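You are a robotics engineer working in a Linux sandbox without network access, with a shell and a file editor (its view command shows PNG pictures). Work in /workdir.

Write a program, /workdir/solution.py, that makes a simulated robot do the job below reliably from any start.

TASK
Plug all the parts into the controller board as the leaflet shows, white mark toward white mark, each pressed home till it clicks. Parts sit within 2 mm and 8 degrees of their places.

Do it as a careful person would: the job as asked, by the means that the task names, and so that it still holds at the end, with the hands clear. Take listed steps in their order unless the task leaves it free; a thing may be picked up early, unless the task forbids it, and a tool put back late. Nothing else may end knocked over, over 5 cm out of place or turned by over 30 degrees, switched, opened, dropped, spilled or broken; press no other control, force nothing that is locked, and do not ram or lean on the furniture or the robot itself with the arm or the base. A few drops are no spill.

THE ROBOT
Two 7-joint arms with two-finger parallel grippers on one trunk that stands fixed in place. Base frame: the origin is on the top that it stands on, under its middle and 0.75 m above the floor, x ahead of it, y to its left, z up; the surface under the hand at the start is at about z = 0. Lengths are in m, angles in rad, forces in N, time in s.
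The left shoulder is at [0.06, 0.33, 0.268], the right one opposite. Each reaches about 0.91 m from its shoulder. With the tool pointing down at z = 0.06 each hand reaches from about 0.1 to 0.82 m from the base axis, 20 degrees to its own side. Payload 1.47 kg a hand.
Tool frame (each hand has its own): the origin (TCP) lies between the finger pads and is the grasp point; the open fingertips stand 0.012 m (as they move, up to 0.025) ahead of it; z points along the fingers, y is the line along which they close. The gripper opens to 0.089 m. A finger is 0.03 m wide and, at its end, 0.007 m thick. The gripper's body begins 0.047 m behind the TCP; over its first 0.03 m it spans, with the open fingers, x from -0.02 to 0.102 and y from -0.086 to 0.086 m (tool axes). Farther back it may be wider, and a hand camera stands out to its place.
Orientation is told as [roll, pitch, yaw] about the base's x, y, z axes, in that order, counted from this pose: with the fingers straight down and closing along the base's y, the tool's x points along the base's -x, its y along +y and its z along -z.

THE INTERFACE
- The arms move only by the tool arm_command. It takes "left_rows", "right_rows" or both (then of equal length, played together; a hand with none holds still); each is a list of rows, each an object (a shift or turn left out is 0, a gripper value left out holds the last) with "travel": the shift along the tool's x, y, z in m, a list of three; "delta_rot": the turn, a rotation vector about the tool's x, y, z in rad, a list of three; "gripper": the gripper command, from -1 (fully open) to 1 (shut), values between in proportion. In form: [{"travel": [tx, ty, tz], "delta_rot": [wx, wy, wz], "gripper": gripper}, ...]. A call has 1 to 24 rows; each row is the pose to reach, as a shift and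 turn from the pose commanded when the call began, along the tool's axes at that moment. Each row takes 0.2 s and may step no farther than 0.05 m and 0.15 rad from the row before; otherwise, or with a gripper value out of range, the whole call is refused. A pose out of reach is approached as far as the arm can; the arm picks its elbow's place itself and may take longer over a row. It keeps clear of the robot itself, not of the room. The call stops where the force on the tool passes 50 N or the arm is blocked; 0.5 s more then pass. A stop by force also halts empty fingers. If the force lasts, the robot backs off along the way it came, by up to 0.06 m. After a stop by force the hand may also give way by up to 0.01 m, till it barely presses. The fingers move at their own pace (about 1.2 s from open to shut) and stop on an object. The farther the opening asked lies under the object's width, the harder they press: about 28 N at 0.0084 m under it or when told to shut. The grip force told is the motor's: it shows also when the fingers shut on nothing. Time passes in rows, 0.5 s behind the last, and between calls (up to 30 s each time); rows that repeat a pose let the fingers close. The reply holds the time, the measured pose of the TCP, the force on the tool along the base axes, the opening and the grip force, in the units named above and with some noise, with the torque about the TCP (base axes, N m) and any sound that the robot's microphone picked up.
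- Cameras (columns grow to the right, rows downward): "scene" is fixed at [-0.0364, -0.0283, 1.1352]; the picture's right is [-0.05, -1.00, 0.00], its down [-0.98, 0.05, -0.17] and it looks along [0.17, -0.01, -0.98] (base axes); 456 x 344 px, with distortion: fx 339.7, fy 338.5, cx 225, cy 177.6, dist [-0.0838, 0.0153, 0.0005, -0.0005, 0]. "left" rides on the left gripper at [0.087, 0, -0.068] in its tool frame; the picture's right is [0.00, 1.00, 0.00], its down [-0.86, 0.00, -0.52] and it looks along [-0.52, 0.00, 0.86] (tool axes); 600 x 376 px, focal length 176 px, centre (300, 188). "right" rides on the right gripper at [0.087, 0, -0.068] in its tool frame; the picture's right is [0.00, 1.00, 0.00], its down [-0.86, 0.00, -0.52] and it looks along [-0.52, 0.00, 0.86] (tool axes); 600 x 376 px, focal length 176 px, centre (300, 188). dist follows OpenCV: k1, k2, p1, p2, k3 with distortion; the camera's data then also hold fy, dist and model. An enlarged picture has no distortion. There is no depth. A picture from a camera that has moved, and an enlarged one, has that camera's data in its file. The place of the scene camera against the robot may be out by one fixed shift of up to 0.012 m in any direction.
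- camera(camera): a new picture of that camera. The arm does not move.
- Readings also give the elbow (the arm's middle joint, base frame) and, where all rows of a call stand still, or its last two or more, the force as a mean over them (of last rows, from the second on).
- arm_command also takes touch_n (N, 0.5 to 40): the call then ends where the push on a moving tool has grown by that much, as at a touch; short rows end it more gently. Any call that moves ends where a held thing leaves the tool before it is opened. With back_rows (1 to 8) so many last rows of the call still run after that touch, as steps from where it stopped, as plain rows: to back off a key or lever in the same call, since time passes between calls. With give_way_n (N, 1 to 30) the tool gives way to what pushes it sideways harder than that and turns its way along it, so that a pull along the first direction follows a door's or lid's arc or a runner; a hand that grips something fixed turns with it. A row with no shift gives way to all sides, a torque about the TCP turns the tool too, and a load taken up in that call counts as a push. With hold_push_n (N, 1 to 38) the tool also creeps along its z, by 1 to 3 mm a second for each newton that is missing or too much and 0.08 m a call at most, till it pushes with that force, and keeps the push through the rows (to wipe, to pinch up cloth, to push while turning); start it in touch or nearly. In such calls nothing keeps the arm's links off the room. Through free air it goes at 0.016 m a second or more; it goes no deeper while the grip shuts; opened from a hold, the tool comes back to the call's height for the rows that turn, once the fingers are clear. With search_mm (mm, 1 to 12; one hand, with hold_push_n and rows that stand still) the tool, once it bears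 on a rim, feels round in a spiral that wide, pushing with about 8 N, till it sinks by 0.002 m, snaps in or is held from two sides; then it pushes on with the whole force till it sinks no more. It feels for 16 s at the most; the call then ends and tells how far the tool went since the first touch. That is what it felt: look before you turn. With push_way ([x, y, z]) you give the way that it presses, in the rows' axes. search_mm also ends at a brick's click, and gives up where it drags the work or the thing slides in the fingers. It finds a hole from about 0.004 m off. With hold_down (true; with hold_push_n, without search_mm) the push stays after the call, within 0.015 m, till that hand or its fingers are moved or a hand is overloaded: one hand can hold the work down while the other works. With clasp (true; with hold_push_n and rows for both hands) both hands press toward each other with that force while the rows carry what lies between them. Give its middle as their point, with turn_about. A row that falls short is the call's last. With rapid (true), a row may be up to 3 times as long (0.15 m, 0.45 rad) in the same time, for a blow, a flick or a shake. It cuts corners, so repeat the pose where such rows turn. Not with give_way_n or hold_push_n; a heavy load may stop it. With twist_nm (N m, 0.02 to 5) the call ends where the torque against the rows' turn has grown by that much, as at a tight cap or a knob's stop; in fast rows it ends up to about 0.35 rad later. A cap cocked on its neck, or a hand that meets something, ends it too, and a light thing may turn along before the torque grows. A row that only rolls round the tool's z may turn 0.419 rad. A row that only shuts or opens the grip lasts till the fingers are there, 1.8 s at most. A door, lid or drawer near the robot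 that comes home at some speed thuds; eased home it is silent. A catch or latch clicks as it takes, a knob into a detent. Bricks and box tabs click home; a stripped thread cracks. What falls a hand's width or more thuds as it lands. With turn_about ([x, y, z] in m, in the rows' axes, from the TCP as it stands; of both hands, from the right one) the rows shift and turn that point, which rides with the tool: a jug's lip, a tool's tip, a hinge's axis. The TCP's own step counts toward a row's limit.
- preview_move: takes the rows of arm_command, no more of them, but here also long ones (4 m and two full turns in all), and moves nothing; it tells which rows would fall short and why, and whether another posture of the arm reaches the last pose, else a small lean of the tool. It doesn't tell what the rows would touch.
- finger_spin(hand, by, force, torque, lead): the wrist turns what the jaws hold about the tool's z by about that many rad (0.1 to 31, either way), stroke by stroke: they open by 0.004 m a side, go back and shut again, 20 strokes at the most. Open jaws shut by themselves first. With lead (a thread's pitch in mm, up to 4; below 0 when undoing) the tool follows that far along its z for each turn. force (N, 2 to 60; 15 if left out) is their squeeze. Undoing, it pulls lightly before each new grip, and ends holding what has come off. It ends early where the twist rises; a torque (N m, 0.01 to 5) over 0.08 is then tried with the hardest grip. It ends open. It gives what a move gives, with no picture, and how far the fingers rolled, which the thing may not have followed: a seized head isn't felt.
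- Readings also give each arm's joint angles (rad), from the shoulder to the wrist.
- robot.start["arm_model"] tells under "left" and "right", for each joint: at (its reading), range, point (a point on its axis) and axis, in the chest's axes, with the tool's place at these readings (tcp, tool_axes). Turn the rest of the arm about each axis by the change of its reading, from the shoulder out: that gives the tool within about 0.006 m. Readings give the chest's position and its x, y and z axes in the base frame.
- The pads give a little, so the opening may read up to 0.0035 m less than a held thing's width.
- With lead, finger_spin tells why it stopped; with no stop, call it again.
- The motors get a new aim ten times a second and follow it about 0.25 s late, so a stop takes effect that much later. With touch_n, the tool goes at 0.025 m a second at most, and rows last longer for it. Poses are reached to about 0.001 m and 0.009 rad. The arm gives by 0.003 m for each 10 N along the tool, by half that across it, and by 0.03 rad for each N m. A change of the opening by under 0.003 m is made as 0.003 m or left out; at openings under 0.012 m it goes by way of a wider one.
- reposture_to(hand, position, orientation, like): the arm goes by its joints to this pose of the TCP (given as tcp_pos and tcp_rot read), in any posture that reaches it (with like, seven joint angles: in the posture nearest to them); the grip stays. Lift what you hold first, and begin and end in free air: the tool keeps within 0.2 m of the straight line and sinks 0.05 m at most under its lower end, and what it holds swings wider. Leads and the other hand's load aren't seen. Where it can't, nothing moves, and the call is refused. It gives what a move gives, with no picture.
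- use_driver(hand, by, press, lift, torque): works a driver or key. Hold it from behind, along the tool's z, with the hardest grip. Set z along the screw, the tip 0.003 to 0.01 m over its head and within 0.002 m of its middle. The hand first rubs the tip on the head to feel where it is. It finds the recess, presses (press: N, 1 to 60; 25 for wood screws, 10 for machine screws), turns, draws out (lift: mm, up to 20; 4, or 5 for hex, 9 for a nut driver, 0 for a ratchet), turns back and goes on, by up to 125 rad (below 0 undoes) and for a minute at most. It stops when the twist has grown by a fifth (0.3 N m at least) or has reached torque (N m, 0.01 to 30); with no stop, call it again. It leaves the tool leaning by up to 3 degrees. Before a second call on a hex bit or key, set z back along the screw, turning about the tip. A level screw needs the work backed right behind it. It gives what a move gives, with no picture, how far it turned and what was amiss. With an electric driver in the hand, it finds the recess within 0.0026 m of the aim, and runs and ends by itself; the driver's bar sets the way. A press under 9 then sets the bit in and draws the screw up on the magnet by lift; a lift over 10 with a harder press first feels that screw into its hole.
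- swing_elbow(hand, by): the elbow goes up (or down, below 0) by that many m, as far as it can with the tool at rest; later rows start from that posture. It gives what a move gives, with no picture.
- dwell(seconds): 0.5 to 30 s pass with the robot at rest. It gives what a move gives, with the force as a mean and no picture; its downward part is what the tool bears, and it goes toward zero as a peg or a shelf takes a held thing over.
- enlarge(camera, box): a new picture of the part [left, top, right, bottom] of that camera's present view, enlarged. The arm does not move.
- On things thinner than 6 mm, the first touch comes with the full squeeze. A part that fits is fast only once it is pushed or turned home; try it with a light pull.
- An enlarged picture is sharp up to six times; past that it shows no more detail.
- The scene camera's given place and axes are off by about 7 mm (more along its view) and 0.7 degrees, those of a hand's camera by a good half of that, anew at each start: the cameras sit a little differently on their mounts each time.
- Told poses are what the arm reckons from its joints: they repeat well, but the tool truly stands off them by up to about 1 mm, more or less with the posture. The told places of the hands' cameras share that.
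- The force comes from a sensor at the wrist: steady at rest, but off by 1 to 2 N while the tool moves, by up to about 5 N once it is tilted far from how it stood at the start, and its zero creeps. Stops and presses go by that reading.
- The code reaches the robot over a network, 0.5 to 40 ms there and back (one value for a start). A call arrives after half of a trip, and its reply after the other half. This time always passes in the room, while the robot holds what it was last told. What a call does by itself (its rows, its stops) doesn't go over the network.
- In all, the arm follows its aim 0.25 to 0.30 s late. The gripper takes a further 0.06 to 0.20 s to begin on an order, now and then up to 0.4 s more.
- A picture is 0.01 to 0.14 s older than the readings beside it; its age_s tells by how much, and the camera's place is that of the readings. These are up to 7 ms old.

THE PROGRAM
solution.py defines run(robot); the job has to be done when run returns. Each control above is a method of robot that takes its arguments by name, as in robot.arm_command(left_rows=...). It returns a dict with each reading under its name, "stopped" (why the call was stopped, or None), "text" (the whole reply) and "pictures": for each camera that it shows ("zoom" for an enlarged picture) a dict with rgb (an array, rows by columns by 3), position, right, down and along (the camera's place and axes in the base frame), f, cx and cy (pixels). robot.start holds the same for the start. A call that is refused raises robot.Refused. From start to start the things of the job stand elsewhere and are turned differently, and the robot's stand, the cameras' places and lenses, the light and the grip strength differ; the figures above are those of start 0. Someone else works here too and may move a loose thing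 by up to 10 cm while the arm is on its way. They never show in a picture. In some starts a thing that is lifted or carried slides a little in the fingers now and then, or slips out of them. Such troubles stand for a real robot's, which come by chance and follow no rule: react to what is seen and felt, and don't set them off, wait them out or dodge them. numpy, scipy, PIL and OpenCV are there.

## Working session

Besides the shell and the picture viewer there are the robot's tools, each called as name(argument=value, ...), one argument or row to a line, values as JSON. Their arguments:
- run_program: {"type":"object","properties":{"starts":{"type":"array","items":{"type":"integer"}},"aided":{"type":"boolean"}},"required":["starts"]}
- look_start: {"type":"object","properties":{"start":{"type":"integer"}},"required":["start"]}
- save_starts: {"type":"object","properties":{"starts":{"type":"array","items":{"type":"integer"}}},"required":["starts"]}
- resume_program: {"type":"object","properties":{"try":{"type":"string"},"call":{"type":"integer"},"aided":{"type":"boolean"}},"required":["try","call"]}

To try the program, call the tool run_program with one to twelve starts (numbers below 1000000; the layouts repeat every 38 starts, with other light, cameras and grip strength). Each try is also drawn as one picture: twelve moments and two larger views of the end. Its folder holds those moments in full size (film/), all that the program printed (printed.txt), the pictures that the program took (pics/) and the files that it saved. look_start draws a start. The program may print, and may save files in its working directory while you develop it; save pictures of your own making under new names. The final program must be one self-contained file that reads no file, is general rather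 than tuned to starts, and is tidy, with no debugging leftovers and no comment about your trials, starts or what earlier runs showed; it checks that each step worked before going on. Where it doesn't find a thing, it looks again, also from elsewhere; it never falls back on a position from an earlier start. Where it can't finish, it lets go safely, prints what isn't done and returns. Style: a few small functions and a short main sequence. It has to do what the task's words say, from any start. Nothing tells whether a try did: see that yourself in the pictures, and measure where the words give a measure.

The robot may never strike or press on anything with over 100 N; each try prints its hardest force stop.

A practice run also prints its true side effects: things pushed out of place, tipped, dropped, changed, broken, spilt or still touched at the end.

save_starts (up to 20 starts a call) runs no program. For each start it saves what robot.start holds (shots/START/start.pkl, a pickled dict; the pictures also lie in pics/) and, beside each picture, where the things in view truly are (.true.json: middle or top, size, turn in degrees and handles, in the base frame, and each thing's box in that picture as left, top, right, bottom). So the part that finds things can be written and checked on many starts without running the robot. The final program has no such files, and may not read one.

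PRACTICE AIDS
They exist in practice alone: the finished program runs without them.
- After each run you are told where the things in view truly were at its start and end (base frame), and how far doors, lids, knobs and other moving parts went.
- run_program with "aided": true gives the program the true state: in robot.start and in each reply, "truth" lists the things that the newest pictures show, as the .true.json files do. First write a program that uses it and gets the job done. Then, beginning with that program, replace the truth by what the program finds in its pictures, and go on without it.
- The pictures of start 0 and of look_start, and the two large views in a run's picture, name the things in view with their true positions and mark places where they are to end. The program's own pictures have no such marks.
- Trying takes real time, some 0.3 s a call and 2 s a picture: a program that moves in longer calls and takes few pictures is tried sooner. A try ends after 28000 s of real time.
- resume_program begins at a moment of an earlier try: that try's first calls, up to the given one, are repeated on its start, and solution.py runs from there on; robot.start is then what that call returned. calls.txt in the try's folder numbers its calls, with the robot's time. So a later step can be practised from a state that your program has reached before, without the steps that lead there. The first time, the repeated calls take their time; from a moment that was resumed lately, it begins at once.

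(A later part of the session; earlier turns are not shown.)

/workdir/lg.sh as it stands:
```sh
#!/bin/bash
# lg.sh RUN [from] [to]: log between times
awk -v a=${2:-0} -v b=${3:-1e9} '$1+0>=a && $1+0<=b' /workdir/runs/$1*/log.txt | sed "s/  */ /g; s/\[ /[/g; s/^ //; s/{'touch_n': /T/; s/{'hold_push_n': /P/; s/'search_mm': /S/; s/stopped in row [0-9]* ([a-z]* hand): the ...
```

```bash
cd /workdir && cp -r src /tmp/src_032 && W=190 ./lg.sh 032_start149 | grep -v REFUSED | awk '/FILLED yellow/{f=1} f' | head -150
```

```text
595.3 FILLED yellow fuse cpu 182 03:37 True
595.3 PLAN 3.7s red fuse left c 3.3 w 41.3 ([63.7 -84.5 28.9] tilt 15 yaw 121) -> spot ([367.7 470.4 34.4] tilt 13 yaw -120)
601.7 #367 rep r [407.4 -323.6 374.9] F [-0.3 -0.3 0.1] w 0.0 [0. -0.2 -0. 1.8 0. 1.8 1.1] 
604.3 #368 rep r [258.5 -640.9 386.3] F [0.5 0. 0.2] w 0.0 [-0.8 -0.2 -0.1 1.8 -0.1 1.8 2.8] 
606.2 #369 r [259. -640.7 386. ] F [0.4 -0.1 -0.1] w 88.5 
609.0 #370 rep l [464. 234.9 215.8] F [-0.4 0.1 0.5] w 88.8 [-0.2 0.1 0.5 2. -0.1 1.4 1.7] 
611.6 #371 rep l [64.8 -84.3 108.7] F [-0.3 0.6 -0.1] w 88.8 [0.4 0.3 1.1 2.2 -0.2 1. 0.7] 
612.7 INSPECT v27 1.0s True red fuse [63.5 -85.7 4.3] tilt 87 dir 75 up x m 876 q [2.9] 
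612.7 PLAN 2.8s red fuse left c 1.3 w 41.3 ([64.7 -85.2 28.9] tilt 15 yaw 120) -> spot ([367.7 470.4 34.4] tilt 13 yaw -120)
612.7 TAKE red fuse
618.5 #374 l [63.7 -85.3 108.8] F [-0.3 0.4 0. ] w 50.7 
622.3 #376 l [64.6 -85.5 29.2] F [-0.2 0.2 0.1] w 50.7 T7} 
623.8 #377 l [64.7 -85.3 28.7] F [-0.4 0.3 0.1] w 0.0 
625.0 #378 l [64.5 -85.1 28.5] F [-0.2 0.4 0. ] w 9.9 
626.1 #379 l [65.1 -84.8 109. ] F [-0.1 0.4 0. ] w 9.9 
626.1 !! take Trouble the red fuse was not gripped
626.1 !! advance Trouble the red fuse was not gripped
626.1 PLAN 2.4s red fuse left c 1.3 w 41.3 ([64.7 -85.2 28.9] tilt 15 yaw 120) -> spot ([367.7 470.4 34.4] tilt 13 yaw -120)
629.4 #380 rep l [65. -85.3 108.8] F [-0.3 0.5 0. ] w 9.9 [0.5 0.3 1. 2.2 -0.2 1. 0.6] 
631.3 #381 l [64.9 -85.3 108.7] F [-0.3 0.7 -0.2] w 88.8 
632.4 INSPECT v28 0.5s False red fuse [114.7 -151.3 15.5] tilt 0 dir 0 up z m 0 q [0.] 
632.4 !! advance Trouble the red fuse is not where it seemed to be
634.5 #384 rep l [64.6 -85.5 258.7] F [-0.4 1. -0.1] w 88.8 [-0.1 0.3 1.7 1.9 -0.1 1.4 0.6] 
637.0 #385 rep l [310.6 320.7 357.2] F [-0.6 -0.3 0.3] w 88.8 [-1.6 -1.1 0.8 2. 0.5 2.1 2.2] 
640.2 #400 rep l [310.2 321. 418. ] F [-0.5 -0.2 0.2] w 88.8 [-1.5 -0.9 0.8 1.8 0.4 2.2 2.4] 
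642.7 #401 rep l [310.2 520.9 358.6] F [-0.5 -0.2 0. ] w 88.8 [-0.6 -0.3 0.1 2. -0.2 1.8 2.6] 
645.7 #416 rep l [258.7 640.6 386.5] F [0. 0.2 -0.3] w 88.8 [-0.8 -0.2 -0.2 1.8 -0.1 1.8 2.8] 
649.4 #417 rep r [504.3 -300.9 370.6] F [0. -0.5 -0.6] w 88.5 [-0.2 0.1 0.3 1.5 0. 1.8 0.4] 
652.9 #418 rep r [309.7 120.7 357. ] F [0.1 -0.7 0. ] w 88.5 [0.6 0.3 0.5 1.3 0.1 1.7 -2.1] 
656.3 #433 rep r [310.4 -79.9 358. ] F [0.4 -0.4 0. ] w 88.5 [0.6 -0.2 0.1 1.9 0.2 1.7 -2.5] 
657.5 SEEK survey 66s 13 board [330.2 220.4 17. ] missing []
657.5 PLAN 7.0s red fuse right c 10.7 w 16.3 ([-52.1 -113.9 26.9] tilt -60 yaw -135) -> spot ([390.9 -155.1 33.6] tilt -58 yaw -30)
689.6 #448 rep r [310.2 -79.2 507.6] F [0.5 0.1 -0.3] w 88.5 [1.3 -0. -0.7 1.2 0.2 2.2 -2.4] 
691.3 #449 rep r [441. -393.6 274.3] F [0. -0.2 -0.1] w 88.5 [0.6 0.4 -1. 1.6 0.3 2. -1.5] 
693.8 #450 rep r [118.7 -635.5 144.9] F [0.2 -0.3 -0.6] w 88.5 [-0.1 0.8 -1.3 2. 0.3 1.7 -0.7] 
696.1 #451 rep r [-188. -408.3 163. ] F [0.4 -0.1 -0.5] w 88.5 [-0.9 1.4 -1.6 2.4 0.4 1.5 0.2] 
698.0 #452 rep r [-51.4 -114. 256.9] F [0.1 -0.3 0.1] w 88.5 [-1.6 1.7 -1.9 2.8 0.3 1.3 1.1] 
699.4 #453 rep r [-51.6 -114.4 107.1] F [0.3 -0.7 -0.3] w 88.5 [-1.5 1.9 -1.3 2.8 1. 1.3 1.2] 
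700.5 INSPECT v29 0.9s True red fuse [-32. -98.2 4.3] tilt 87 dir 83 up x m 1009 q [3.2] 
710.6 #456 r [-52.4 -114.2 299.9] F [0.6 -0.1 -0.2] w 88.5 T7} 
719.0 #457 r [127.8 -189.9 321.1] F [0.1 0.1 0.2] w 88.5 T7} right hand out of reach, approached as far as the arm can: row 7 (row 7: the arm would meet the robot's body; short by 0.01 m and
719.0 PLAN 3.4s red fuse right c 10.5 w 16.3 ([-52. -115.9 26.9] tilt -60 yaw -135) -> spot ([390.9 -155.1 33.6] tilt -58 yaw -30)
724.1 #458 rep r [128.2 -189.7 470.5] F [0.5 -0.4 -0.5] w 88.5 [-1.3 1.6 -2.9 2.6 -0.6 1.6 0.9] 
726.6 #459 rep r [-52. -115.9 106.7] F [0.4 -0.4 0.2] w 88.5 [-1.5 1.8 -1.3 2.9 0.9 1.3 1.3] 
727.6 INSPECT v30 1.3s True red fuse [-31.7 -98. 4.3] tilt 87 dir 82 up x m 1018 q [3.2 3.1] 
727.6 PLAN 1.6s red fuse right c 8.9 w 16.3 ([-51.9 -115.5 26.9] tilt -60 yaw -135) -> spot ([390.9 -155.1 33.6] tilt -58 yaw -30)
727.6 TAKE red fuse
731.8 #462 r [-51.8 -115.2 106.9] F [0. -0.5 -0.2] w 26.4 
735.6 #464 r [-51.3 -115.6 26.5] F [0.5 -0.6 0.1] w 26.4 T7} 
736.9 #465 r [-51.1 -115.6 26.5] F [0.5 -0.4 0. ] w 0.0 
738.0 #466 r [-51.1 -115.6 26.5] F [0.5 -0.4 0. ] w 9.9 
739.2 #467 r [-52. -115.4 107.5] F [0.1 -0.2 0.1] w 9.9 
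739.2 !! take Trouble the red fuse was not gripped
739.2 !! advance Trouble the red fuse was not gripped
739.2 PLAN 2.8s red fuse right c 11.0 w 32.7 ([-39.9 -114. 27.1] tilt -60 yaw -120) -> spot ([384.8 -148.1 33.6] tilt -57 yaw -30)
739.2 !! advance Barred ([-39.9 -114. 27.1] tilt -60 yaw -120)
739.2 PLAN 3.7s red fuse left c 11.4 w 16.3 ([-50.2 -114.5 28.5] tilt -52 yaw -135) -> spot ([299.5 486.2 35.1] tilt -50 yaw -30)
750.8 #468 rep r [-52.5 -115.7 256.9] F [-0.1 -0.4 0.2] w 9.9 [-1.6 1.7 -1.9 2.8 0.3 1.3 1.1] 
752.7 #469 rep r [-133.1 -488.3 85.6] F [0.3 -0.2 0.3] w 9.9 [-1.2 0.9 -1.1 2.1 0.2 1.6 1.9] 
755.0 #470 rep r [259.7 -640.5 446.8] F [-0.1 -0.2 0.1] w 9.9 [-0.6 -0.1 -0.3 1.5 -0.1 1.9 2.8] 
756.0 #471 rep r [259.2 -641. 385.9] F [0.3 -0.6 -0.3] w 9.9 [-0.8 -0.2 -0.1 1.8 -0.1 1.8 2.8] 
757.9 #472 r [259.1 -641. 385.4] F [0.2 -0.4 -0.4] w 88.8 
757.9 !! advance Barred ([-50.2 -114.5 28.5] tilt -52 yaw -135)
757.9 PLAN 3.7s red fuse left c 11.9 w 15.3 ([-46.6 -112.3 30.2] tilt 37 yaw 52) -> spot ([384.8 457. 36.7] tilt 34 yaw 150)
757.9 !! advance Barred ([-46.6 -112.3 30.2] tilt 37 yaw 52)
757.9 PLAN 2.3s red fuse right c 14.5 w 33.2 ([-34.5 -103.6 30.7] tilt 30 yaw 67) -> spot ([123.8 146.8 31.7] tilt 27 yaw 150)
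769.3 #473 rep r [-237. -789.3 231.6] F [0.4 -0.2 0.1] w 88.8 [-1.4 0.1 -0.9 2.2 1.2 0.8 2.2] 
771.4 #474 rep r [-321.3 -314.5 118.3] F [-0.1 0. -0.4] w 88.8 [-1.1 0.3 -1.7 2.6 2.4 -0.1 1.5] 
773.0 #475 rep r [-34.5 -103.2 110.2] F [0.4 -0.3 -0.3] w 88.8 [-1.7 0.4 -2. 2.7 2.8 -0.5 1.6] 
774.0 INSPECT v31 0.9s True red fuse [-26.7 -92.4 4.3] tilt 87 dir 83 up x m 682 q [2.7] 
783.2 #478 r [-35.4 -104.5 300.5] F [0.1 -0.4 -0.4] w 88.8 T7} 
789.8 #479 r [99.4 -168.7 317.1] F [0. -0.1 0. ] w 88.8 T7} right hand out of reach, approached as far as the arm can: row 6 (row 6: joint 3, 5 at its end (1 is at the shoulder); short by 0.
789.8 PLAN 2.6s red fuse right c 19.1 w 13.2 ([-44.6 -111.4 29.6] tilt -45 yaw -127) -> spot ([129.3 126.7 31.3] tilt -42 yaw -60)
794.2 #480 r [99.2 -168.6 316.8] F [0.3 -0.3 0. ] w 22.8 
797.0 #481 r [99.2 -168.6 316.8] F [0.2 -0.2 0.3] w 22.8 T7} 
797.7 #482 r [101.6 -170.2 316.6] F [-0.5 0.1 0.1] w 22.8 T7} right hand out of reach, approached as far as the arm can: row 1 (row 1: joint 3, 5 at its end (1 is at the shoulder); short by 
797.7 !! advance Barred ([-44.6 -111.4 29.6] tilt -45 yaw -127)
797.7 PLAN 1.6s red fuse None
797.7 !! advance Lost no red fuse is in sight and in reach
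797.7 !! survey Barred ([259.2 -640.5 386.1] tilt -11 yaw -34)
797.7 !! survey Barred ([259.2 -640.5 386.1] tilt -11 yaw -34)
804.2 #483 r [101.5 -170.2 316.5] F [-0.4 0.1 0. ] w 22.8 T7} 
804.9 #484 r [102.7 -172.6 317.7] F [-0.1 0.3 -0.2] w 22.8 T7} right hand out of reach, approached as far as the arm can: row 1 (row 1: joint 3, 5 at its end (1 is at the shoulder); short by
804.9 !! survey Barred ([259.2 -640.5 386.1] tilt -11 yaw -34)
804.9 !! survey Barred ([259.2 -640.5 386.1] tilt -11 yaw -34)
804.9 FILLED red fuse cpu 313 03:43 False
804.9 !! survey Barred ([259.2 -640.5 386.1] tilt -11 yaw -34)
810.3 #485 r [102.7 -172.5 317.6] F [-0.1 0.4 -0.1] w 22.8 T7} 
811.1 #486 r [104.9 -174.5 317.7] F [0.1 0.2 -0.4] w 22.8 T7} right hand out of reach, approached as far as the arm can: row 1 (row 1: joint 3, 5 at its end (1 is at the shoulder); short by 
811.1 !! survey Barred ([259.2 -640.5 386.1] tilt -11 yaw -34)
811.1 !! survey Barred ([259.2 -640.5 386.1] tilt -11 yaw -34)
811.1 !! survey Barred ([259.2 -640.5 386.1] tilt -11 yaw -34)
817.5 #487 r [104.8 -174.5 317.6] F [0.1 0.2 -0.3] w 22.8 T7} 
818.2 #488 r [105.7 -176.3 317.4] F [0.1 0. -0.1] w 22.8 T7} right hand out of reach, approached as far as the arm can: row 1 (row 1: joint 3, 5 at its end (1 is at the shoulder); short by 0
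818.2 !! survey Barred ([259.2 -640.5 386.1] tilt -11 yaw -34)
818.2 FILLED relay cpu 321 03:43 False
818.2 !! survey Barred ([259.2 -640.5 386.1] tilt -11 yaw -34)
818.2 !! survey Barred ([259.2 -640.5 386.1] tilt -11 yaw -34)
824.2 #489 r [105.7 -176.3 317.5] F [0.2 0.2 -0.1] w 22.8 T7} 
825.0 #490 r [108.5 -177.6 318.6] F [0. -0.1 -0.1] w 22.8 T7} right hand out of reach, approached as far as the arm can: row 1 (row 1: joint 3, 5 at its end (1 is at the shoulder); short by 
825.0 !! survey Barred ([259.2 -640.5 386.1] tilt -11 yaw -34)
825.0 !! survey Barred ([259.2 -640.5 386.1] tilt -11 yaw -34)
825.0 !! survey Barred ([259.2 -640.5 386.1] tilt -11 yaw -34)
825.0 FILLED relay cpu 330 03:44 False
830.9 #491 r [108.4 -177.5 318.5] F [0.1 0. 0. ] w 22.8 T7} 
831.6 #492 r [109.4 -179. 318.3] F [0.2 0.1 0.2] w 22.8 T7} right hand out of reach, approached as far as the arm can: row 1 (row 1: joint 3, 5 at its end (1 is at the shoulder); short by 0.
831.6 !! survey Barred ([259.2 -640.5 386.1] tilt -11 yaw -34)
831.6 !! survey Barred ([259.2 -640.5 386.1] tilt -11 yaw -34)
831.6 !! survey Barred ([259.2 -640.5 386.1] tilt -11 yaw -34)
836.4 #493 r [109.5 -178.9 318.4] F [0.1 0.1 0.1] w 22.8 T7} 
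837.2 #494 r [110.7 -179.8 318.7] F [-0.4 0. -0.2] w 22.8 T7} right hand out of reach, approached as far as the arm can: row 1 (row 1: joint 3, 5 at its end (1 is at the shoulder); short by 
837.2 !! survey Barred ([259.2 -640.5 386.1] tilt -11 yaw -34)
837.2 !! survey Barred ([259.2 -640.5 386.1] tilt -11 yaw -34)
837.2 FILLED relay cpu 337 03:44 False
837.2 !! survey Barred ([259.2 -640.5 386.1] tilt -11 yaw -34)
842.2 #495 r [110.6 -179.8 318.7] F [-0.3 0.1 -0.3] w 22.8 T7} 
842.9 #496 r [111.9 -181.6 318.3] F [0. 0.2 -0.4] w 22.8 T7} right hand out of reach, approached as far as the arm can: row 1 (row 1: joint 3, 5 at its end (1 is at the shoulder); short by 0
842.9 !! survey Barred ([259.2 -640.5 386.1] tilt -11 yaw -34)
842.9 !! survey Barred ([259.2 -640.5 386.1] tilt -11 yaw -34)
842.9 !! survey Barred ([259.2 -640.5 386.1] tilt -11 yaw -34)
846.8 #497 r [111.8 -181.6 318.3] F [-0.1 0.2 -0.5] w 22.8 T7} 
847.6 #498 r [112.7 -182.4 319.4] F [0.5 0. 0. ] w 22.8 T7} right hand out of reach, approached as far as the arm can: row 1 (row 1: joint 3, 5 at its end (1 is at the shoulder); short by 0.
847.6 !! survey Barred ([259.2 -640.5 386.1] tilt -11 yaw -34)
847.6 FILLED capacitor cpu 343 03:44 False
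847.6 !! survey Barred ([259.2 -640.5 386.1] tilt -11 yaw -34)
847.6 !! survey Barred ([259.2 -640.5 386.1] tilt -11 yaw -34)
852.2 #499 r [112.7 -182.4 319.4] F [0.4 0.1 0.1] w 22.8 T7} 
852.9 #500 r [114. -183.2 319.4] F [0.3 0. 0.2] w 22.8 T7} right hand out of reach, approached as far as the arm can: row 1 (row 1: joint 3, 5 at its end (1 is at the shoulder); short by 0.0
852.9 !! survey Barred ([259.2 -640.5 386.1] tilt -11 yaw -34)
852.9 !! survey Barred ([259.2 -640.5 386.1] tilt -11 yaw -34)
852.9 !! survey Barred ([259.2 -640.5 386.1] tilt -11 yaw -34)
852.9 FILLED capacitor cpu 350 03:44 False
857.3 #501 r [114. -183.2 319.3] F [0.3 0. 0.1] w 22.8 T7} 
858.0 #502 r [115.4 -185. 319.1] F [0.2 0. 0.3] w 22.8 T7} right hand out of reach, approached as far as the arm can: row 1 (row 1: joint 3, 5 at its end (1 is at the shoulder); short by 0.0
858.0 !! survey Barred ([259.2 -640.5 386.1] tilt -11 yaw -34)
858.0 !! survey Barred ([259.2 -640.5 386.1] tilt -11 yaw -34)
858.0 !! survey Barred ([259.2 -640.5 386.1] tilt -11 yaw -34)
862.3 #503 r [115.4 -184.9 319.2] F [0.1 -0.1 0.2] w 22.8 T7} 
863.0 #504 r [116.6 -185.9 319.5] F [0.2 0.2 -0.3] w 22.8 T7} right hand out of reach, approached as far as the arm can: row 1 (row 1: joint 3, 5 at its end (1 is at the shoulder); short by 
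863.0 !! survey Barred ([259.2 -640.5 386.1] tilt -11 yaw -34)
863.0 !! survey Barred ([259.2 -640.5 386.1] tilt -11 yaw -34)
863.0 FILLED motor driver cpu 356 03:45 False
863.0 !! survey Barred ([259.2 -640.5 386.1] tilt -11 yaw -34)
868.7 #505 r [116.5 -185.9 319.4] F [0.2 0.1 -0.3] w 22.8 T7} 
869.4 #506 r [117.5 -186.8 319.5] F [0.1 0. -0.2] w 22.8 T7} right hand out of reach, approached as far as the arm can: row 1 (row 1: joint 3, 5 at its end (1 is at the shoulder); short by 0
869.4 !! survey Barred ([259.2 -640.5 386.1] tilt -11 yaw -34)
869.4 !! survey Barred ([259.2 -640.5 386.1] tilt -11 yaw -34)
869.4 !! survey Barred ([259.2 -640.5 386.1] tilt -11 yaw -34)
874.9 #507 r [117.6 -186.8 319.5] F [0.1 0.1 -0.3] w 22.8 T7} 
875.6 #508 r [118.5 -188.2 319.9] F [0.2 0. -0.1] w 22.8 T7} right hand out of reach, approached as far as the arm can: row 1 (row 1: joint 3, 5 at its end (1 is at the shoulder); short by 0
```

View /workdir/runs/032_start149/film.png

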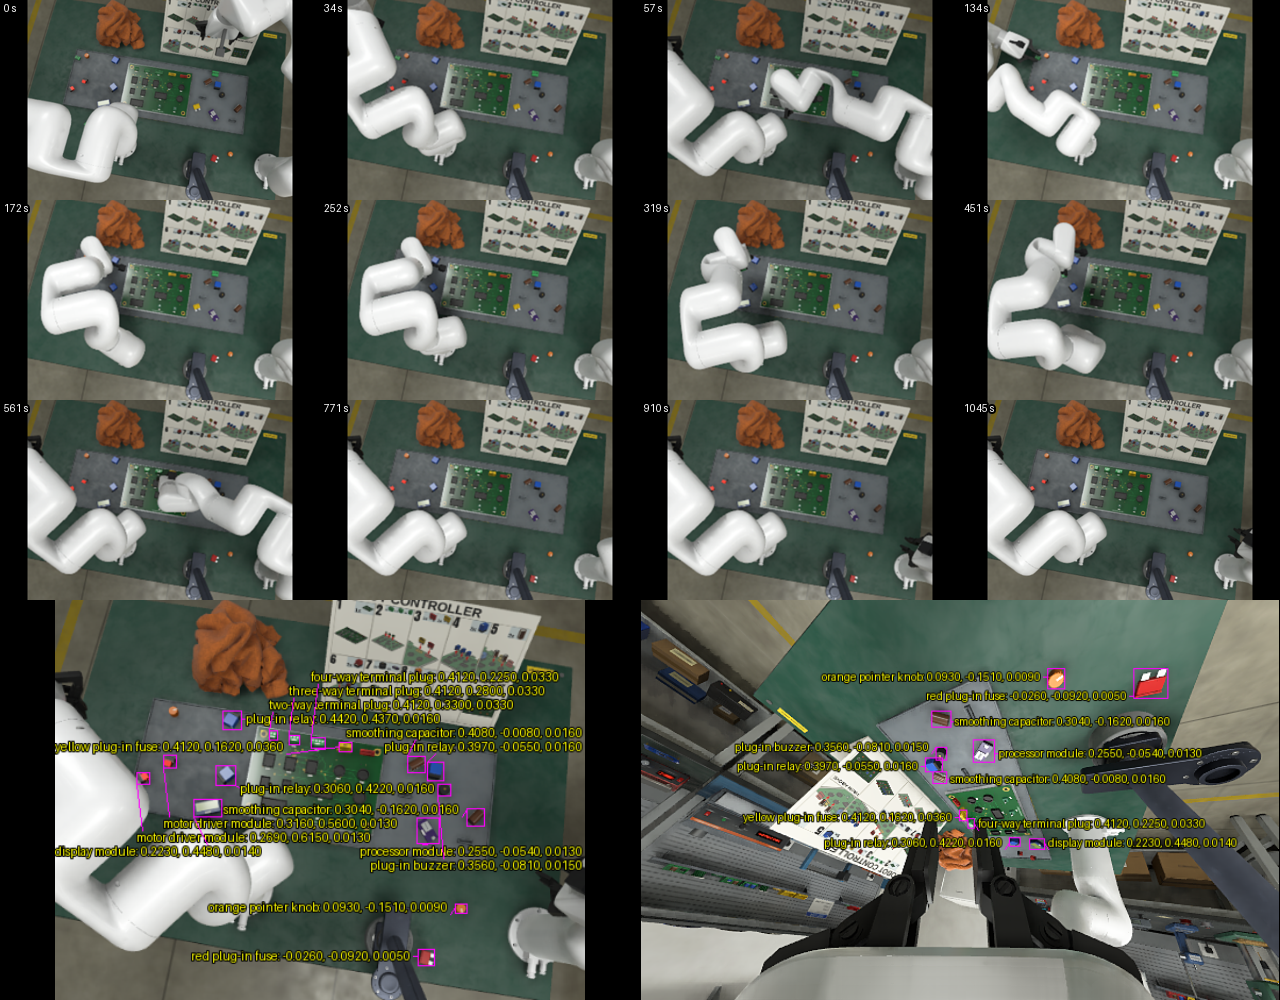

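```bash
cd /workdir && cat src/h_job.py
```

```text
# ---------------------------------------------------------------- the job

class Job:
    """Both arms, what they know of the table, and the sockets that are done."""

    def __init__(self, robot):
        self.arms = [Arm(robot, side) for side in SIDES]
        self.seated, self.barred, self.denied, self.places, self.bench, self.stale = [], [], [], [], None, True
        self.lookouts, self.mishaps = cycle([(0.31, 0.4), (0.25, 0.3), (0.35, 0.5)]), 0

    def bring(self, arm, tool, lift=0, opening=OPEN):
        """Get the other arm out of the way and this one to a pose, or to so far over it."""
        room = Room(self.bench.heights() if self.bench else np.zeros(CELLS, np.float32))
        for other in self.arms:
            if other is not arm and not other.parked():
                other.travel(room, other.home)
        if arm:
            arm.travel(room, tool, lift, opening)

    def view_board(self, arm, ahead, middle):
        """A wide view from so far ahead over the board, thought to lie at that y, and its pose in that view."""
        for x, y in ((ahead, 0.1), (0.28, -0.1), (0.25, 0.25), (0.22, 0)):
            self.bring(arm, viewpoint((x, middle + y * arm.sign, 0.45), 0, 0.33))
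            view = arm.scan(4, 3)
            if (board := find_board(view, find_marks(view, 0.2))) is not None:
                return view, raised(board, BOARD_TOP - board[2, 3])
        raise Lost('the board is not in sight')

    def calibrate(self, arm, overview, board):
        """Learn how the arm's camera sits and tints; give the board's pose as it then shows."""
        views = [overview]
        for x, y, yaw, pitch in ((-0.12, 0, 0, 0), (-0.08, -0.07, 1.57, 0.1), (-0.08, 0.07, -1.57, 0.1)):
            self.bring(arm, viewpoint(apply(board, (x, y * arm.sign, 0.19)), yaw * arm.sign, pitch))
            views.append(arm.scan(2, 2))
        if (board := calibrate(arm, views, board)) is None:
            raise Lost("the board's marks are not clear")
        arm.cast = white_balance(overview, board)
        return board

    def survey(self):
        """Map the table and find the loose parts, each time from other places."""
        views, board = [], self.bench.board if self.bench else np.eye(4)
        ahead, aside = next(self.lookouts)
        for arm in self.arms:
            view, board = self.view_board(arm, ahead, board[1, 3])
            if arm.cast is None:
                board = self.calibrate(arm, view, board)
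            self.bring(arm, viewpoint((ahead, board[1, 3] + aside * arm.sign, 0.45), 0, 0.33))
            views += [view, arm.scan(4, 3)]
        self.bench, self.barred, self.stale = Bench(*map_ground(views, board), board, self.seated), [], False
        self.bench.seek(views)
        self.suspect(board[:3, 3])

    def suspect(self, point):
        """Note the places where missing parts are to be sought: round a point first, then all over the table."""
        places = grid([0.08, 0.32, 0.56], self.bench.board[1, 3] + np.array([-0.38, 0, 0.38]), [0.02]).reshape(-1, 3)
        self.places = [np.r_[point[:2], 0.02], *sorted(places, key=lambda place: np.linalg.norm(place - point))]

    def search(self, point):
        """Look for the missing parts round a point, from three sides."""
        arm, views = self.arms[int(point[1] < 0)], []
        for back, aside in ((0.13, -0.13), (0.02, 0), (0.13, 0.13)):
            x = np.clip(point[0] - back, 0.2, 0.45)
            with suppress(Barred):
                self.bring(arm, viewpoint((x, point[1] + aside, 0.38), 0, 0.35 - np.arctan2(point[0] - x, 0.36)))
                views.append(arm.look(point, 3))
                self.follow_board(sight_board(views[-1], self.bench.board, point))
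        if len(views) > 1:
            self.bench.seek(views)

    def follow_board(self, board):
        """Take the board to be where it was just seen; if it has moved far, the rest of the map is stale."""
        if board is not None:
            self.stale |= not close(self.bench.board, board, 0.01, 0.1)
            self.bench.place(board)

    def examine(self, arm, part):
        """Look closely at a part from where the arm is, and from other sides in doubt or after mishaps."""
        sides = iter(heading(arm.tool) + np.pi * np.array([1, 0.5, -0.5, 0.25, -0.25]))
        while self.bench.inspect(part, arm.look(part.middle(), 3)):
            for yaw in sides if self.bench.doubtful(part) or part.looks < min(self.mishaps, 3) else []:
                with suppress(Barred):
                    self.bring(arm, viewpoint(part.middle() + turn(2, yaw) @ (-0.13, 0, 0.18), yaw, 0))
                    break
            else:
                return
        self.bench.loose.remove(part)
        self.stale |= not any(map(part.near, self.denied))
        self.denied.append(part)
        raise Trouble(f'the {part.kind.name} is not where it seemed to be')

    def take(self, part, grip, exactly):
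        """Come down round a part and close on it, if need be exactly as planned; give the grip as it has turned out."""
        arm, tool = grip.arm, part.pose @ np.linalg.inv(grip.hold)
        arm.command([row | jaws(grip.width + 2 * PLAY) for row in arm.rows(raised(tool, HOVER))])
        if not arm.reaches(tool):
            raise Barred(arm, tool)
        part.patches, part.looks, part.visits = [], 0, []
        arm.move(tool, touch_n=7)
        if down := arm.height_over(tool) < 0.004:
            arm.grip(0)
        if not down or arm.empty() or exactly and abs(arm.width - grip.width) > 0.0022:
            arm.let_go()
            self.barred += [(arm, tool)] * (self.mishaps > 0)
            raise Trouble(f'the {part.kind.name} was not gripped')
        self.bench.loose.remove(part)
        hold = pose((np.linalg.inv(arm.tool) @ tool)[:3, 3] * (1, 0, 1)) @ grip.hold
        arm.load = apply(hold, part.kind.corners)
        return grip._replace(hold=hold)

    def set_down(self, kind, grip, goal):
        """Carry the held part to a place and let go of it there."""
        arm, tool = grip.arm, goal @ np.linalg.inv(grip.hold)
        self.bring(arm, tool, HOVER)
        if not arm.reaches(tool):
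            raise Barred(arm, tool)
        arm.move(raised(tool, -MM), touch_n=5)
        arm.let_go()
        self.bench.loose.append(Part(kind, kind.settled(goal)))

    def sight(self, arm, point):
        """The board's pose as the arm's camera shows it near a point; if the marks are hidden, from farther back."""
        for step_back in (0, 0.06, 0.06):
            if step_back:
                with suppress(Barred):
                    self.bring(arm, pose((-step_back, 0, step_back / 2)) @ arm.tool)
            seen = sight_board(arm.look(point, 2), self.bench.board, point)
            if seen is not None or (seen := sight_board(arm.scan(3, 3), self.bench.board, point)) is not None:
                return seen
        raise Lost('the board is not where it was')

    def plug_in(self, socket, grip, seat):
        """Carry the held part to its socket and push it home."""
        arm, board, depth = grip.arm, self.bench.board, socket.kind.rim - socket.kind.foot
        self.bring(arm, seat @ np.linalg.inv(grip.hold), HOVER)
        self.follow_board(self.sight(arm, seat[:3, 3]))
        seat = self.bench.board @ np.linalg.inv(board) @ seat
        tool = seat @ np.linalg.inv(grip.hold)
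        if not close(self.bench.board, board, 0.01, 0.1):
            return self.plug_in(socket, grip, seat)
        if not arm.hovers(tool):
            self.bring(arm, tool, HOVER)
        if not arm.reaches(tool):
            raise Barred(arm, tool)
        arm.approach(tool, depth)
        if socket.kind in DIALS:
            tool = seat @ np.linalg.inv(grip.hold @ arm.twist(socket.kind, arm.tool @ grip.hold))
        if not arm.insert(tool, depth):
            self.barred.append((arm, tool))
            raise Trouble(f'the {socket.kind.name} did not go in')
        part, tool = Part(socket.kind, pose((arm.tool - tool)[:3, 3] * (1, 1, 0)) @ seat), arm.tool
        arm.let_go()
        if not arm.clicked:
            if part.kind in DIALS:
                arm.true_up(part, tool)
            self.press(part)

    def poise(self, part):
        """Bring an arm's shut fingertips, or their corner, over a part; give that arm and its pose as they touch."""
        def effort(way):
            arm, tool = way
            strains = strain(room.postures(arm.side, tool), arm.joints)
            return strains.min(initial=np.inf) + 3 * arm.parked() + 15 * abs(tool[2, 0])

        room, top = Room(self.bench.heights()), raised(part.pose, part.kind.size[2])
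        tools = [top @ pose(rotation=turn(2, yaw) @ turn(1, 0.3 * lean) @ DOWN) @ pose((0.015 * lean, 0, -reach(0)))
                 for yaw, lean in product(np.arange(4) * np.pi / 2, (0, 1, -1))]
        for arm, tool in sorted(product(self.arms, tools), key=effort):
            with suppress(Barred):
                self.bring(arm, tool, 0.04, opening=0)
                return arm, tool
        raise Trouble(f'the {part.kind.name} is out of reach of the fingertips')

    def press(self, part):
        """Press a part that sits in its socket harder than the grip can, with the shut fingertips."""
        self.bench.loose.append(part)
        arm, tool = self.poise(part)
        self.bench.loose.remove(part)
        arm.move(raised(tool, 0.01), touch_n=5)
        if arm.move(raised(tool, -0.005), 0.0015, touch_n=4) and arm.height_over(tool) < 0.0055:
            arm.push_home(20, 30, 38, 38)
        arm.rise(tool[2, 3] + HOVER)
        if not arm.clicked:
            raise Trouble(f'the {part.kind.name} did not click')

    def put_back(self, part, grip):
        """After a failed step, return a part that is still held, or else lower it where it is; get the hand clear."""
        arm = grip.arm
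        with suppress(Trouble):
            arm.rise(0.13)
            if len(arm.load):
                return self.set_down(part.kind, grip, part.pose)
        self.suspect(arm.tool[:3, 3])
        with suppress(Trouble):
            if len(arm.load):
                arm.move(raised(arm.tool, 0.02 - arm.tool[2, 3]), touch_n=5)
                arm.let_go()
        arm.rise(0.13)

    def choose(self, socket):
        """A part for a socket, first one that has fallen on the board, and the next step with it."""
        def rank(part):
            return not self.bench.on_board(part.middle()), flips(part.kind, part.pose), not part.looks

        for part in sorted((part for part in self.bench.loose if part.kind is socket.kind), key=rank):
            if step := Planner(self.bench, self.arms, part, socket, self.barred).plan():
                return part, step
        raise Lost(f'no {socket.kind.name} is in sight and in reach')

    def advance(self, socket):
        """Do the next thing toward filling a socket: look at a part, set it down better, or plug it in."""
        part, step = self.choose(socket)
        arm, tool = step.grip.arm, part.pose @ np.linalg.inv(step.grip.hold)
        if not (part.looks and arm.hovers(tool)):
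            if part.looks > 2 and sum(close(tool, other, 0.02, 0.2) for other in part.visits) > 1:
                raise Barred(arm, tool)
            part.visits.append(tool)
            self.bring(arm, tool, HOVER, step.grip.opening)
            return self.examine(arm, part)
        grip = self.take(part, step.grip, step.seats)
        try:
            arm.move(raised(tool, HOVER))
            self.plug_in(socket, grip, step.goal) if step.seats else self.set_down(part.kind, grip, step.goal)
        except Trouble:
            self.put_back(part, grip)
            raise

    def heed_sounds(self, socket):
        """Count the socket in work as done if its part has clicked, and any whose part has popped out as not."""
        for arm in self.arms:
            for point in arm.pops[:len(self.seated)]:
                self.seated.pop(np.argmin([np.linalg.norm(part.middle() - point) for part in self.bench.plugged()]))
                self.suspect(point)
            if arm.clicked:
                self.seated.append(socket)
            arm.clicked, arm.pops = False, []

    def fill(self, socket):
        """Work on a socket till its part has clicked, looking over the table again whenever something is amiss."""
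        surveys = self.mishaps = 0
        for _ in range(80):
            try:
                if self.stale:
                    surveys += 1
                    self.survey()
                elif self.places and self.bench.missing():
                    self.search(self.places.pop(0))
                else:
                    self.advance(socket)
            except Barred as trouble:
                arm, tool = trouble.args
                self.barred.append((arm, tool))
                self.mishaps += tool is arm.home
            except Trouble as trouble:
                print(trouble)
                self.mishaps += 1
                self.stale |= isinstance(trouble, Lost)
            self.heed_sounds(socket)
            if socket in self.seated or self.stale and surveys == 5 or self.mishaps == 15:
                return


def run(robot):
    job = Job(robot)
    for socket in 2 * SOCKETS:
        if socket not in job.seated:
            job.fill(socket)
    with suppress(Trouble):
        job.bring(None, None)
    if left_over := [socket.kind.name for socket in SOCKETS if socket not in job.seated]:
        print('Not plugged in:', ', '.join(left_over))
```

```bash
cd /workdir && cat src/f_plan.py
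```

```text
# ---------------------------------------------------------------- room for the arms

OPEN, PLAY, HOVER = 0.089, 0.005, 0.08
# One finger, from the middle of its tip's inner edge, and the rest of the hand, in the tool's axes (mm).
FINGER = MM * np.vstack([shell((-15, 0, -38), (15, 7, 0), 5), shell((-8, 7, -38), (8, 13, -10), 7),
                         shell((-18, 0, -72), (18, 42, -38), 11)])
BODY = MM * np.vstack([shell(low, high, 16) for low, high in (
    ((-32, -54, -80), (32, 54, -43)), ((-62, -54, -155), (41, 54, -78)), ((32, -18, -105), (102, 18, -57)),
    ((102, -18, -105), (115, 18, -70)), ((-48, -48, -290), (48, 48, -155)))])


def reach(opening):
    """How far the fingertips stand ahead of the TCP."""
    return 0.0252 - 2.6 * (opening - 0.018) ** 2


@lru_cache
def fingers(*openings):
    one = np.vstack([FINGER + (0, opening / 2, reach(opening)) for opening in openings])
    return np.vstack([one, one * (1, -1, 1)])


def remoteness(joints, before):
    """What it costs to get to postures from another."""
    change = np.abs(joints - before)
    return 1.5 * (joints[..., 5] * before[..., 5] < 0) + 0.2 * change[..., :6].max(-1) + 0.06 * change[..., 6]


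def strain(joints, before):
    """How awkward postures are: twisted, stretched, folded, near the joints' limits or far from the one before."""
    margins = np.minimum(joints - JOINT_LOW, JOINT_HIGH - joints)
    swing, lean, twist, elbow, _, wrist, _ = joints.T
    return (joints ** 2 @ (0.1, 0, 0.4, 0, 0.4, 0, 0) + 2 * (np.maximum(0.6 - margins, 0) ** 2).sum(1)
            + 2.5 * np.maximum(-np.cos(swing) * np.sin(lean), 0) * np.abs(twist)
            + 8 * np.maximum(1.2 - elbow, 0) ** 2 + 8 * np.maximum(elbow - 2.7, 0) + 2 * np.maximum(0.3 - wrist, 0) ** 2
            + remoteness(joints, before))


def pieces(side, start, end):
    """The postures that part a move by the joints into pieces in which the tool neither strays nor sags much."""
    tcp = forward(side, np.linspace(start, end, 12))[2]
    stray = np.linalg.norm(tcp - np.linspace(tcp[0], tcp[-1], 12), axis=1).max()
    if stray < 0.15 and tcp[:, 2].min() > tcp[[0, -1], 2].min() - 0.03:
        return [end]
    return pieces(side, start, (start + end) / 2) + pieces(side, (start + end) / 2, end)


def shortest(nodes, cost, passable):
    """The cheapest path by passable links from the first node to the last, or None."""
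    costs = np.array([[cost(start, end) if i < j else np.inf for j, end in enumerate(nodes)]
                      for i, start in enumerate(nodes)])
    checked = set()
    while True:
        _, before = dijkstra(costs, directed=False, indices=0, return_predecessors=True)
        path = [len(nodes) - 1]
        while path[0] > 0:
            path.insert(0, before[path[0]])
        if path[0] < 0:
            return None
        if not (links := {tuple(sorted(link)) for link in pairwise(path)} - checked):
            return [nodes[index] for index in path]
        checked |= links
        for i, j in links:
            if not passable(nodes[i], nodes[j]):
                costs[i, j] = np.inf


def tucked(side, joints):
    """The posture that points the same way as this one, with the hand drawn in and up."""
    x, y, _ = forward(side, joints)[1] - SHOULDER[side]
    return np.array([np.arctan2(y, x) * JOINT_SIGN[side][0], -0.2, 0, 1.8, 0, 1.8, joints[6]])


class Room:
    """What a map of heights leaves free for the fingers, the hand and the forearm."""

    def __init__(self, heights):
        self.near, self.wide = cv2.dilate(heights, disc(2)), cv2.dilate(heights, disc(6))
        without_robot = np.where(heights < 0.3, heights, 0)
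        self.far, self.low = cv2.dilate(without_robot, np.ones((101, 101), np.uint8)), np.minimum(self.wide, 0.06)

    @staticmethod
    def above(heights, points):
        return (points[..., 2] - heights[cells(points)]).min(-1)

    def gaps(self, tool, *openings):
        """How far the hand could still sink: if it is placed well, and if it is some mm off to a side."""
        tips, body = apply(tool, fingers(*openings)), self.above(self.wide, apply(tool, BODY))
        return min(self.above(self.near, tips), body), min(self.above(self.wide, tips), body - 0.005)

    def forearm_gap(self, side, joints):
        """The room that the forearm has to spare from what is under it, the other arm's shoulder and the trunk."""
        elbow, wrist, _, _ = forward(side, joints)
        forearm = np.linspace(elbow, wrist, 10, axis=-2)
        beside = [np.linalg.norm(forearm[..., :2] - middle, axis=-1).min(-1) - radius
                  for middle, radius in ((SHOULDER[side][:2] * (1, -1), 0.22), (TRUNK, 0.14))]
        return np.min([self.above(self.far, forearm) - 0.06, *beside], axis=0)

    def postures(self, side, tool):
        joints = inverse(side, tool)
        return joints[self.forearm_gap(side, joints) > 0]

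    def descents(self, side, tool):
        """Some postures in which the arm can come down to a pose, and the strain of each with that over it."""
        low, high = (self.postures(side, raised(tool, lift))[::2] for lift in (0, HOVER))
        strains = strain(low, low) + (strain(high, high) + remoteness(high, low[:, None])).min(1, initial=np.inf)
        fair = strains < strains.min(initial=np.inf) + 3
        return low[fair], strains[fair]

    def passable(self, side, start, end, points, tight):
        """Whether the arm, with these points of the tool, goes by its joints from one posture to another in free air.

        Within a hand's width of the tight postures it need only be getting clear, of low things and of tall ones.
        """
        path, count = np.vstack([tight, np.linspace(start, end, 30)]), len(tight)
        _, _, tcp, axes = forward(side, path)
        hand = tcp[:, None] + points @ axes.transpose(0, 2, 1)
        spare = np.array([self.above(self.low, hand) - 0.025, self.above(self.wide, hand) - 0.025,
                          self.forearm_gap(side, path)])
        nearness = ramp(np.linalg.norm(tcp[:, None] - tcp[:count], axis=2), 0.12, 0)
        return (spare > (nearness * (spare[:, None, :count] - 2 * MM)).min(2, initial=0))[:, count + 1:-1].all()


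# ---------------------------------------------------------------- planning

# A grip holds the part at a pose in the tool's frame; the jaws come to it with an opening and shut to a width.
# A step carries the part so to a goal: its seat, or a free spot.
Grip = namedtuple('Grip', 'cost arm joints hold opening width')
Step = namedtuple('Step', 'cost grip goal seats')


@lru_cache(20000)
def squeeze(kind, give, *placed):
    """Where the pads meet a part that gives so far, from its pose at the fingertips: (extent, middle, width)."""
    skin = apply(np.reshape(placed, (3, 4)), kind.skin)
    aside, ahead = np.abs(skin[:, 0]) - 0.015, skin[:, 2]
    may, surely = skin[(aside < 1.5 * MM) & (ahead < 1.5 * MM), 1], skin[(aside < -MM) & (ahead < -MM)]
    touched = [surely[np.abs(surely[:, 1] - end) < give] for end in (may.min(initial=1), may.max(initial=-1))]
    if min(map(len, touched)) == 0:
        return 0, None, None
    extent = min(np.ptp(points, axis=0).sum() for points in touched)
    return extent, np.mean([points.mean(0) for points in touched], axis=0), np.ptp(may)


def squared(rotation):
    """A part's turn with that of its axes set plumb that is nearest to it."""
    axis = np.argmax(np.abs(rotation[2]))
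    top = rotation[:, axis] * np.sign(rotation[2, axis])
    return Rotation.from_rotvec(np.cross(top, UP)).as_matrix() @ rotation


def flips(kind, placed):
    """How often a part has to be tipped over before it can be seated; a fuse is seated straight from its side."""
    return max(int(1.5 - np.clip(placed[2, 2] / 1.4, -0.51, 0.51)) - (kind in FUSES), 0)


def by_cost(options):
    return sorted((option for option in options if option and option.cost < np.inf), key=lambda option: option.cost)


def cheapest(steps):
    return next(iter(by_cost(steps)), None)


class Planner:
    """Finds the next step toward seating a part in a socket."""

    def __init__(self, bench, arms, part, socket, barred):
        self.bench, self.arms, self.socket, self.barred = bench, arms, socket, barred
        self.part, self.kind, self.heights = part, part.kind, bench.heights(without=part)
        self.room = Room(self.heights)

    def effort(self, arm, tool, before):
        """What it costs an arm to come down to a pose, infinite if it can't or has failed there, and the posture."""
        roughly = arm, np.rint(tool[:3] * (10, 10, 10, 25)).astype(np.int8).tobytes()
        if roughly not in self.bench.descents:
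            self.bench.descents[roughly] = self.room.descents(arm.side, tool)
        joints, strains = self.bench.descents[roughly]
        if not len(joints) or any(arm is other and close(tool, failed, 0.02, 0.2) for other, failed in self.barred):
            return np.inf, None
        strains = strains + remoteness(joints, before)
        far = max(np.hypot(*(tool[:2, 3] - SHOULDER[arm.side][:2])) - 0.5, 0)
        return strains.min() / 2 + 4 * far, joints[strains.argmin()]

    def placings(self, placed, rotation, across, give):
        """Good places for the hand, so turned, round a part: (cost, tool pose, width)."""
        kind, lying = self.kind, placed[2, 2] < 0.7
        middle, skin = apply(placed, kind.middle), apply(placed, kind.skin)
        span, tilt = np.ptp(skin @ rotation[:, 1]), np.arccos(np.clip(-rotation[2, 2], -1, 1))
        offsets, heights = (np.arange(-18, 19, 3), [2]) if lying else (np.arange(-12, 13, 6), [4, 6.5, 9, 11.5, 14])
        for offset in MM * offsets:
            tool = pose(middle + offset * across - reach(span) * rotation[:, 2], rotation)
            gap, safe_gap = self.room.gaps(tool, span, span + 2 * PLAY)
            over_foot = middle[2] - 0.015 * np.sin(tilt) - skin[:, 2].min()
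            for lift in {max(1.5 * MM - gap, height * MM - over_foot) for height in heights}:
                tips = middle + offset * across + lift * UP
                between = rotation.T @ (pose(-tips) @ placed)[:3]
                extent, touch, width = squeeze(kind, give, *between.round(5).ravel().tolist())
                if extent > 0.004:
                    lever = np.hypot(*(touch + (tips - middle) @ rotation)[::2])
                    cost = 4 * ramp(extent, 0.024, 0) + 80 * lever + 1.5 * ramp(safe_gap + lift, MM, -0.002)
                    yield cost, raised(tool, lift) @ pose((0, touch[1], 0)), width

    def grips(self, placed, askew=False):
        """The ways to take a part with the hand clear of all else, best first; if askew, also by its corners."""
        axes, found = squared(placed[:3, :3]) if askew else placed[:3, :3], []
        plumb = np.argmax(np.abs(axes[2]))
        down = -np.sign(axes[2, plumb]) * axes[:, plumb]
        count = 48 if askew else 12 if self.kind.round and plumb == 2 else 4
        tilts = (0, 20, 40) if placed[2, 2] > 0.7 and not askew else (0, 15, 30, 37, 45, 52, 60)
        for spin, tilt in product(np.arange(count) * 2 * np.pi / count, {*tilts, *np.negative(tilts)}):
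            closing = Rotation.from_rotvec(down * spin).apply(axes[:, plumb - 1])
            straight = np.c_[np.cross(closing, down), closing, down]
            rotation = straight @ turn(1, np.radians(tilt))
            placings = self.placings(placed, rotation, straight[:, 0], 0.008 if askew else 0.0003)
            for cost, tool, width in sorted(placings, key=lambda entry: entry[0])[:7]:
                cramped = self.room.gaps(raised(tool, HOVER), OPEN)[1] < 0.015
                for arm in self.arms:
                    effort, joints = self.effort(arm, tool, arm.joints)
                    effort += 0.3 * arm.parked() - 1.5 * arm.hovers(tool) + 2 * cramped + askew * abs(np.sin(2 * spin))
                    found.append(Grip(cost + effort, arm, joints, np.linalg.inv(tool) @ placed,
                                      width + 2 * PLAY if cramped else OPEN, width))
        return by_cost(found)

    def seatings(self, placed):
        """The steps that carry a part straight to its seat."""
        for grip, spin in product(self.grips(placed), range(self.kind.turns)):
            seat = self.socket.seat(self.bench.board) @ pose(rotation=turn(2, 2 * np.pi * spin / self.kind.turns))
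            tool = seat @ np.linalg.inv(grip.hold)
            tilt, facing = np.arccos(np.clip(-tool[2, 2], -1, 1)), abs(tool[:3, 1] @ self.bench.board[:3, 1])
            beyond = (apply(tool, CAMERA) - seat[:3, 3]) @ self.bench.board[:3, 0]
            if tilt < (1.1 if self.kind in FUSES else 0.4) and beyond < 0.03:
                gap, safe_gap = self.room.gaps(tool, grip.width, grip.width + 2 * PLAY)
                if gap > -0.004:
                    cost = (2 * ramp(gap, 0, -0.004) + ramp(safe_gap, 0, -0.01) + 4 * tilt + 2 * (grip.width > 0.04)
                            - 0.3 * facing + (self.kind in DIALS) * ramp(facing, 0.6, 0))
                    yield Step(grip.cost + cost + self.effort(grip.arm, tool, grip.joints)[0], grip, seat, True)

    @cached_property
    def clearings(self):
        """Level places with room round them, and what each costs for being cramped or near the table's edge."""
        room = MM * cv2.distanceTransform(np.uint8(self.bench.level & (self.heights < TRAY_RIM - MM)), cv2.DIST_L2, 3)
        points = sheet(np.array([0.1, -0.65, 0]), (45, 130), 0.01).reshape(-1, 3)
        points = points[room[cells(points)] > np.linalg.norm(self.kind.size[:2]) / 2 + 0.015]
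        points[:, 2] = self.heights[cells(points)]
        inland = MM * cv2.distanceTransform(np.uint8(self.bench.level), cv2.DIST_L2, 3)
        return points, 3.6 * ramp(room[cells(points)], 0.06, 0) + 3 * ramp(inland[cells(points)], 0.13, 0)

    def spots(self, placed):
        """The best places to set the part down on its way, well apart: (cost, point)."""
        (points, costs), kept = self.clearings, []
        for end in placed, self.socket.seat(self.bench.board):
            costs = costs + np.linalg.norm(points - end[:3, 3], axis=1)
        while len(kept) < 24 and np.isfinite(costs).any():
            kept.append((costs.min(), points[costs.argmin()]))
            costs[np.linalg.norm(points - kept[-1][1], axis=1) <= 0.05] = np.inf
        return kept

    def carries(self, placed, tip_over, askew):
        """The best ways to hold a part and set it down as it rests, or tipped toward upright: (cost, grip, pose)."""
        ways = {}
        for grip in self.grips(placed, askew):
            held, hand = np.linalg.inv(grip.hold), np.vstack([fingers(grip.width), BODY])
            if (key := (grip.arm, held[:3, :3].round(2).tobytes())) in ways:
                continue
            for sense, lean in product((1, -1), (0, 0.28)) if tip_over else [(0, 0)]:
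                quarter, back = Rotation.from_rotvec(sense * np.outer((np.pi / 2, -lean), held[:3, 1])).as_matrix()
                rest = self.kind.resting(squared(placed[:3, :3] @ quarter) @ back, 0, 0, 0)
                tool, wobbly = rest @ held, self.kind in FUSES and abs(rest[2, 2]) > 0.7
                useful = not wobbly and (not tip_over or rest[2, 2] > placed[2, 2] + 0.5)
                if useful and (hand @ tool[2, :3]).min() + tool[2, 3] > 1.5 * MM:
                    cost = grip.cost + np.arccos(np.clip(-tool[2, 2], -1, 1)) * (1 if tip_over else 3) + 25 * lean
                    ways.setdefault(key, (cost, grip, pose(rotation=turn(2, -heading(tool))) @ rest))
        return sorted(ways.values(), key=lambda way: way[0])[:6]

    def set_downs(self, placed, tip_over, askew=False):
        """The steps that carry a part to a free spot, roughly best first."""
        steps = []
        for (cost, grip, rest), (spot_cost, spot) in product(self.carries(placed, tip_over, askew), self.spots(placed)):
            goals = [pose(spot, spin) @ rest for spin in turn(2, np.arange(12) * np.pi / 6)]
            for goal, tool in zip(goals, goals @ np.linalg.inv(grip.hold)):
                effort, _ = self.effort(grip.arm, tool, grip.joints)
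                steps.append(Step(cost + spot_cost + effort + goal[0, 2], grip, goal, False))
        for step in by_cost(steps):
            gap, safe_gap = self.room.gaps(step.goal @ np.linalg.inv(step.grip.hold), step.grip.width + 2 * PLAY)
            if gap > MM:
                yield step._replace(cost=step.cost + 2 * ramp(safe_gap, MM, -0.005))

    def first_step(self, placed, set_downs, best=None):
        """The first step of the best way to the seat with so many set-downs, at that way's cost; or the best so far."""
        steps = self.set_downs(placed, flips(self.kind, placed) == set_downs) if set_downs else self.seatings(placed)
        tried = []
        for step in by_cost(islice(steps, 300)):
            if step.seats:
                return step
            if len(tried) == 8 or best and best.cost < step.cost + 3 + 6 * set_downs:
                break
            if not any(close(step.goal, goal, 0.1, 0.7) for goal in tried):
                tried.append(step.goal)
                if after := self.first_step(self.kind.settled(step.goal), set_downs - 1):
                    best = cheapest([best, step._replace(cost=step.cost + 3.5 + after.cost)])
        return best

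    def plan(self):
        """The next step by the shortest way, by a longer one if that is awkward, or just out of a tight spot."""
        needed = max(flips(self.kind, self.part.pose), self.bench.uneven(self.part))
        best = self.first_step(self.part.pose, needed)
        if not best or needed < 2 and best.cost > 8 + 5 * (needed + (self.kind in FUSES)):
            best = self.first_step(self.part.pose, needed + 1, best)
        return best or cheapest(self.set_downs(self.part.pose, False, askew=True)) or self.first_step(self.part.pose, 0)
```

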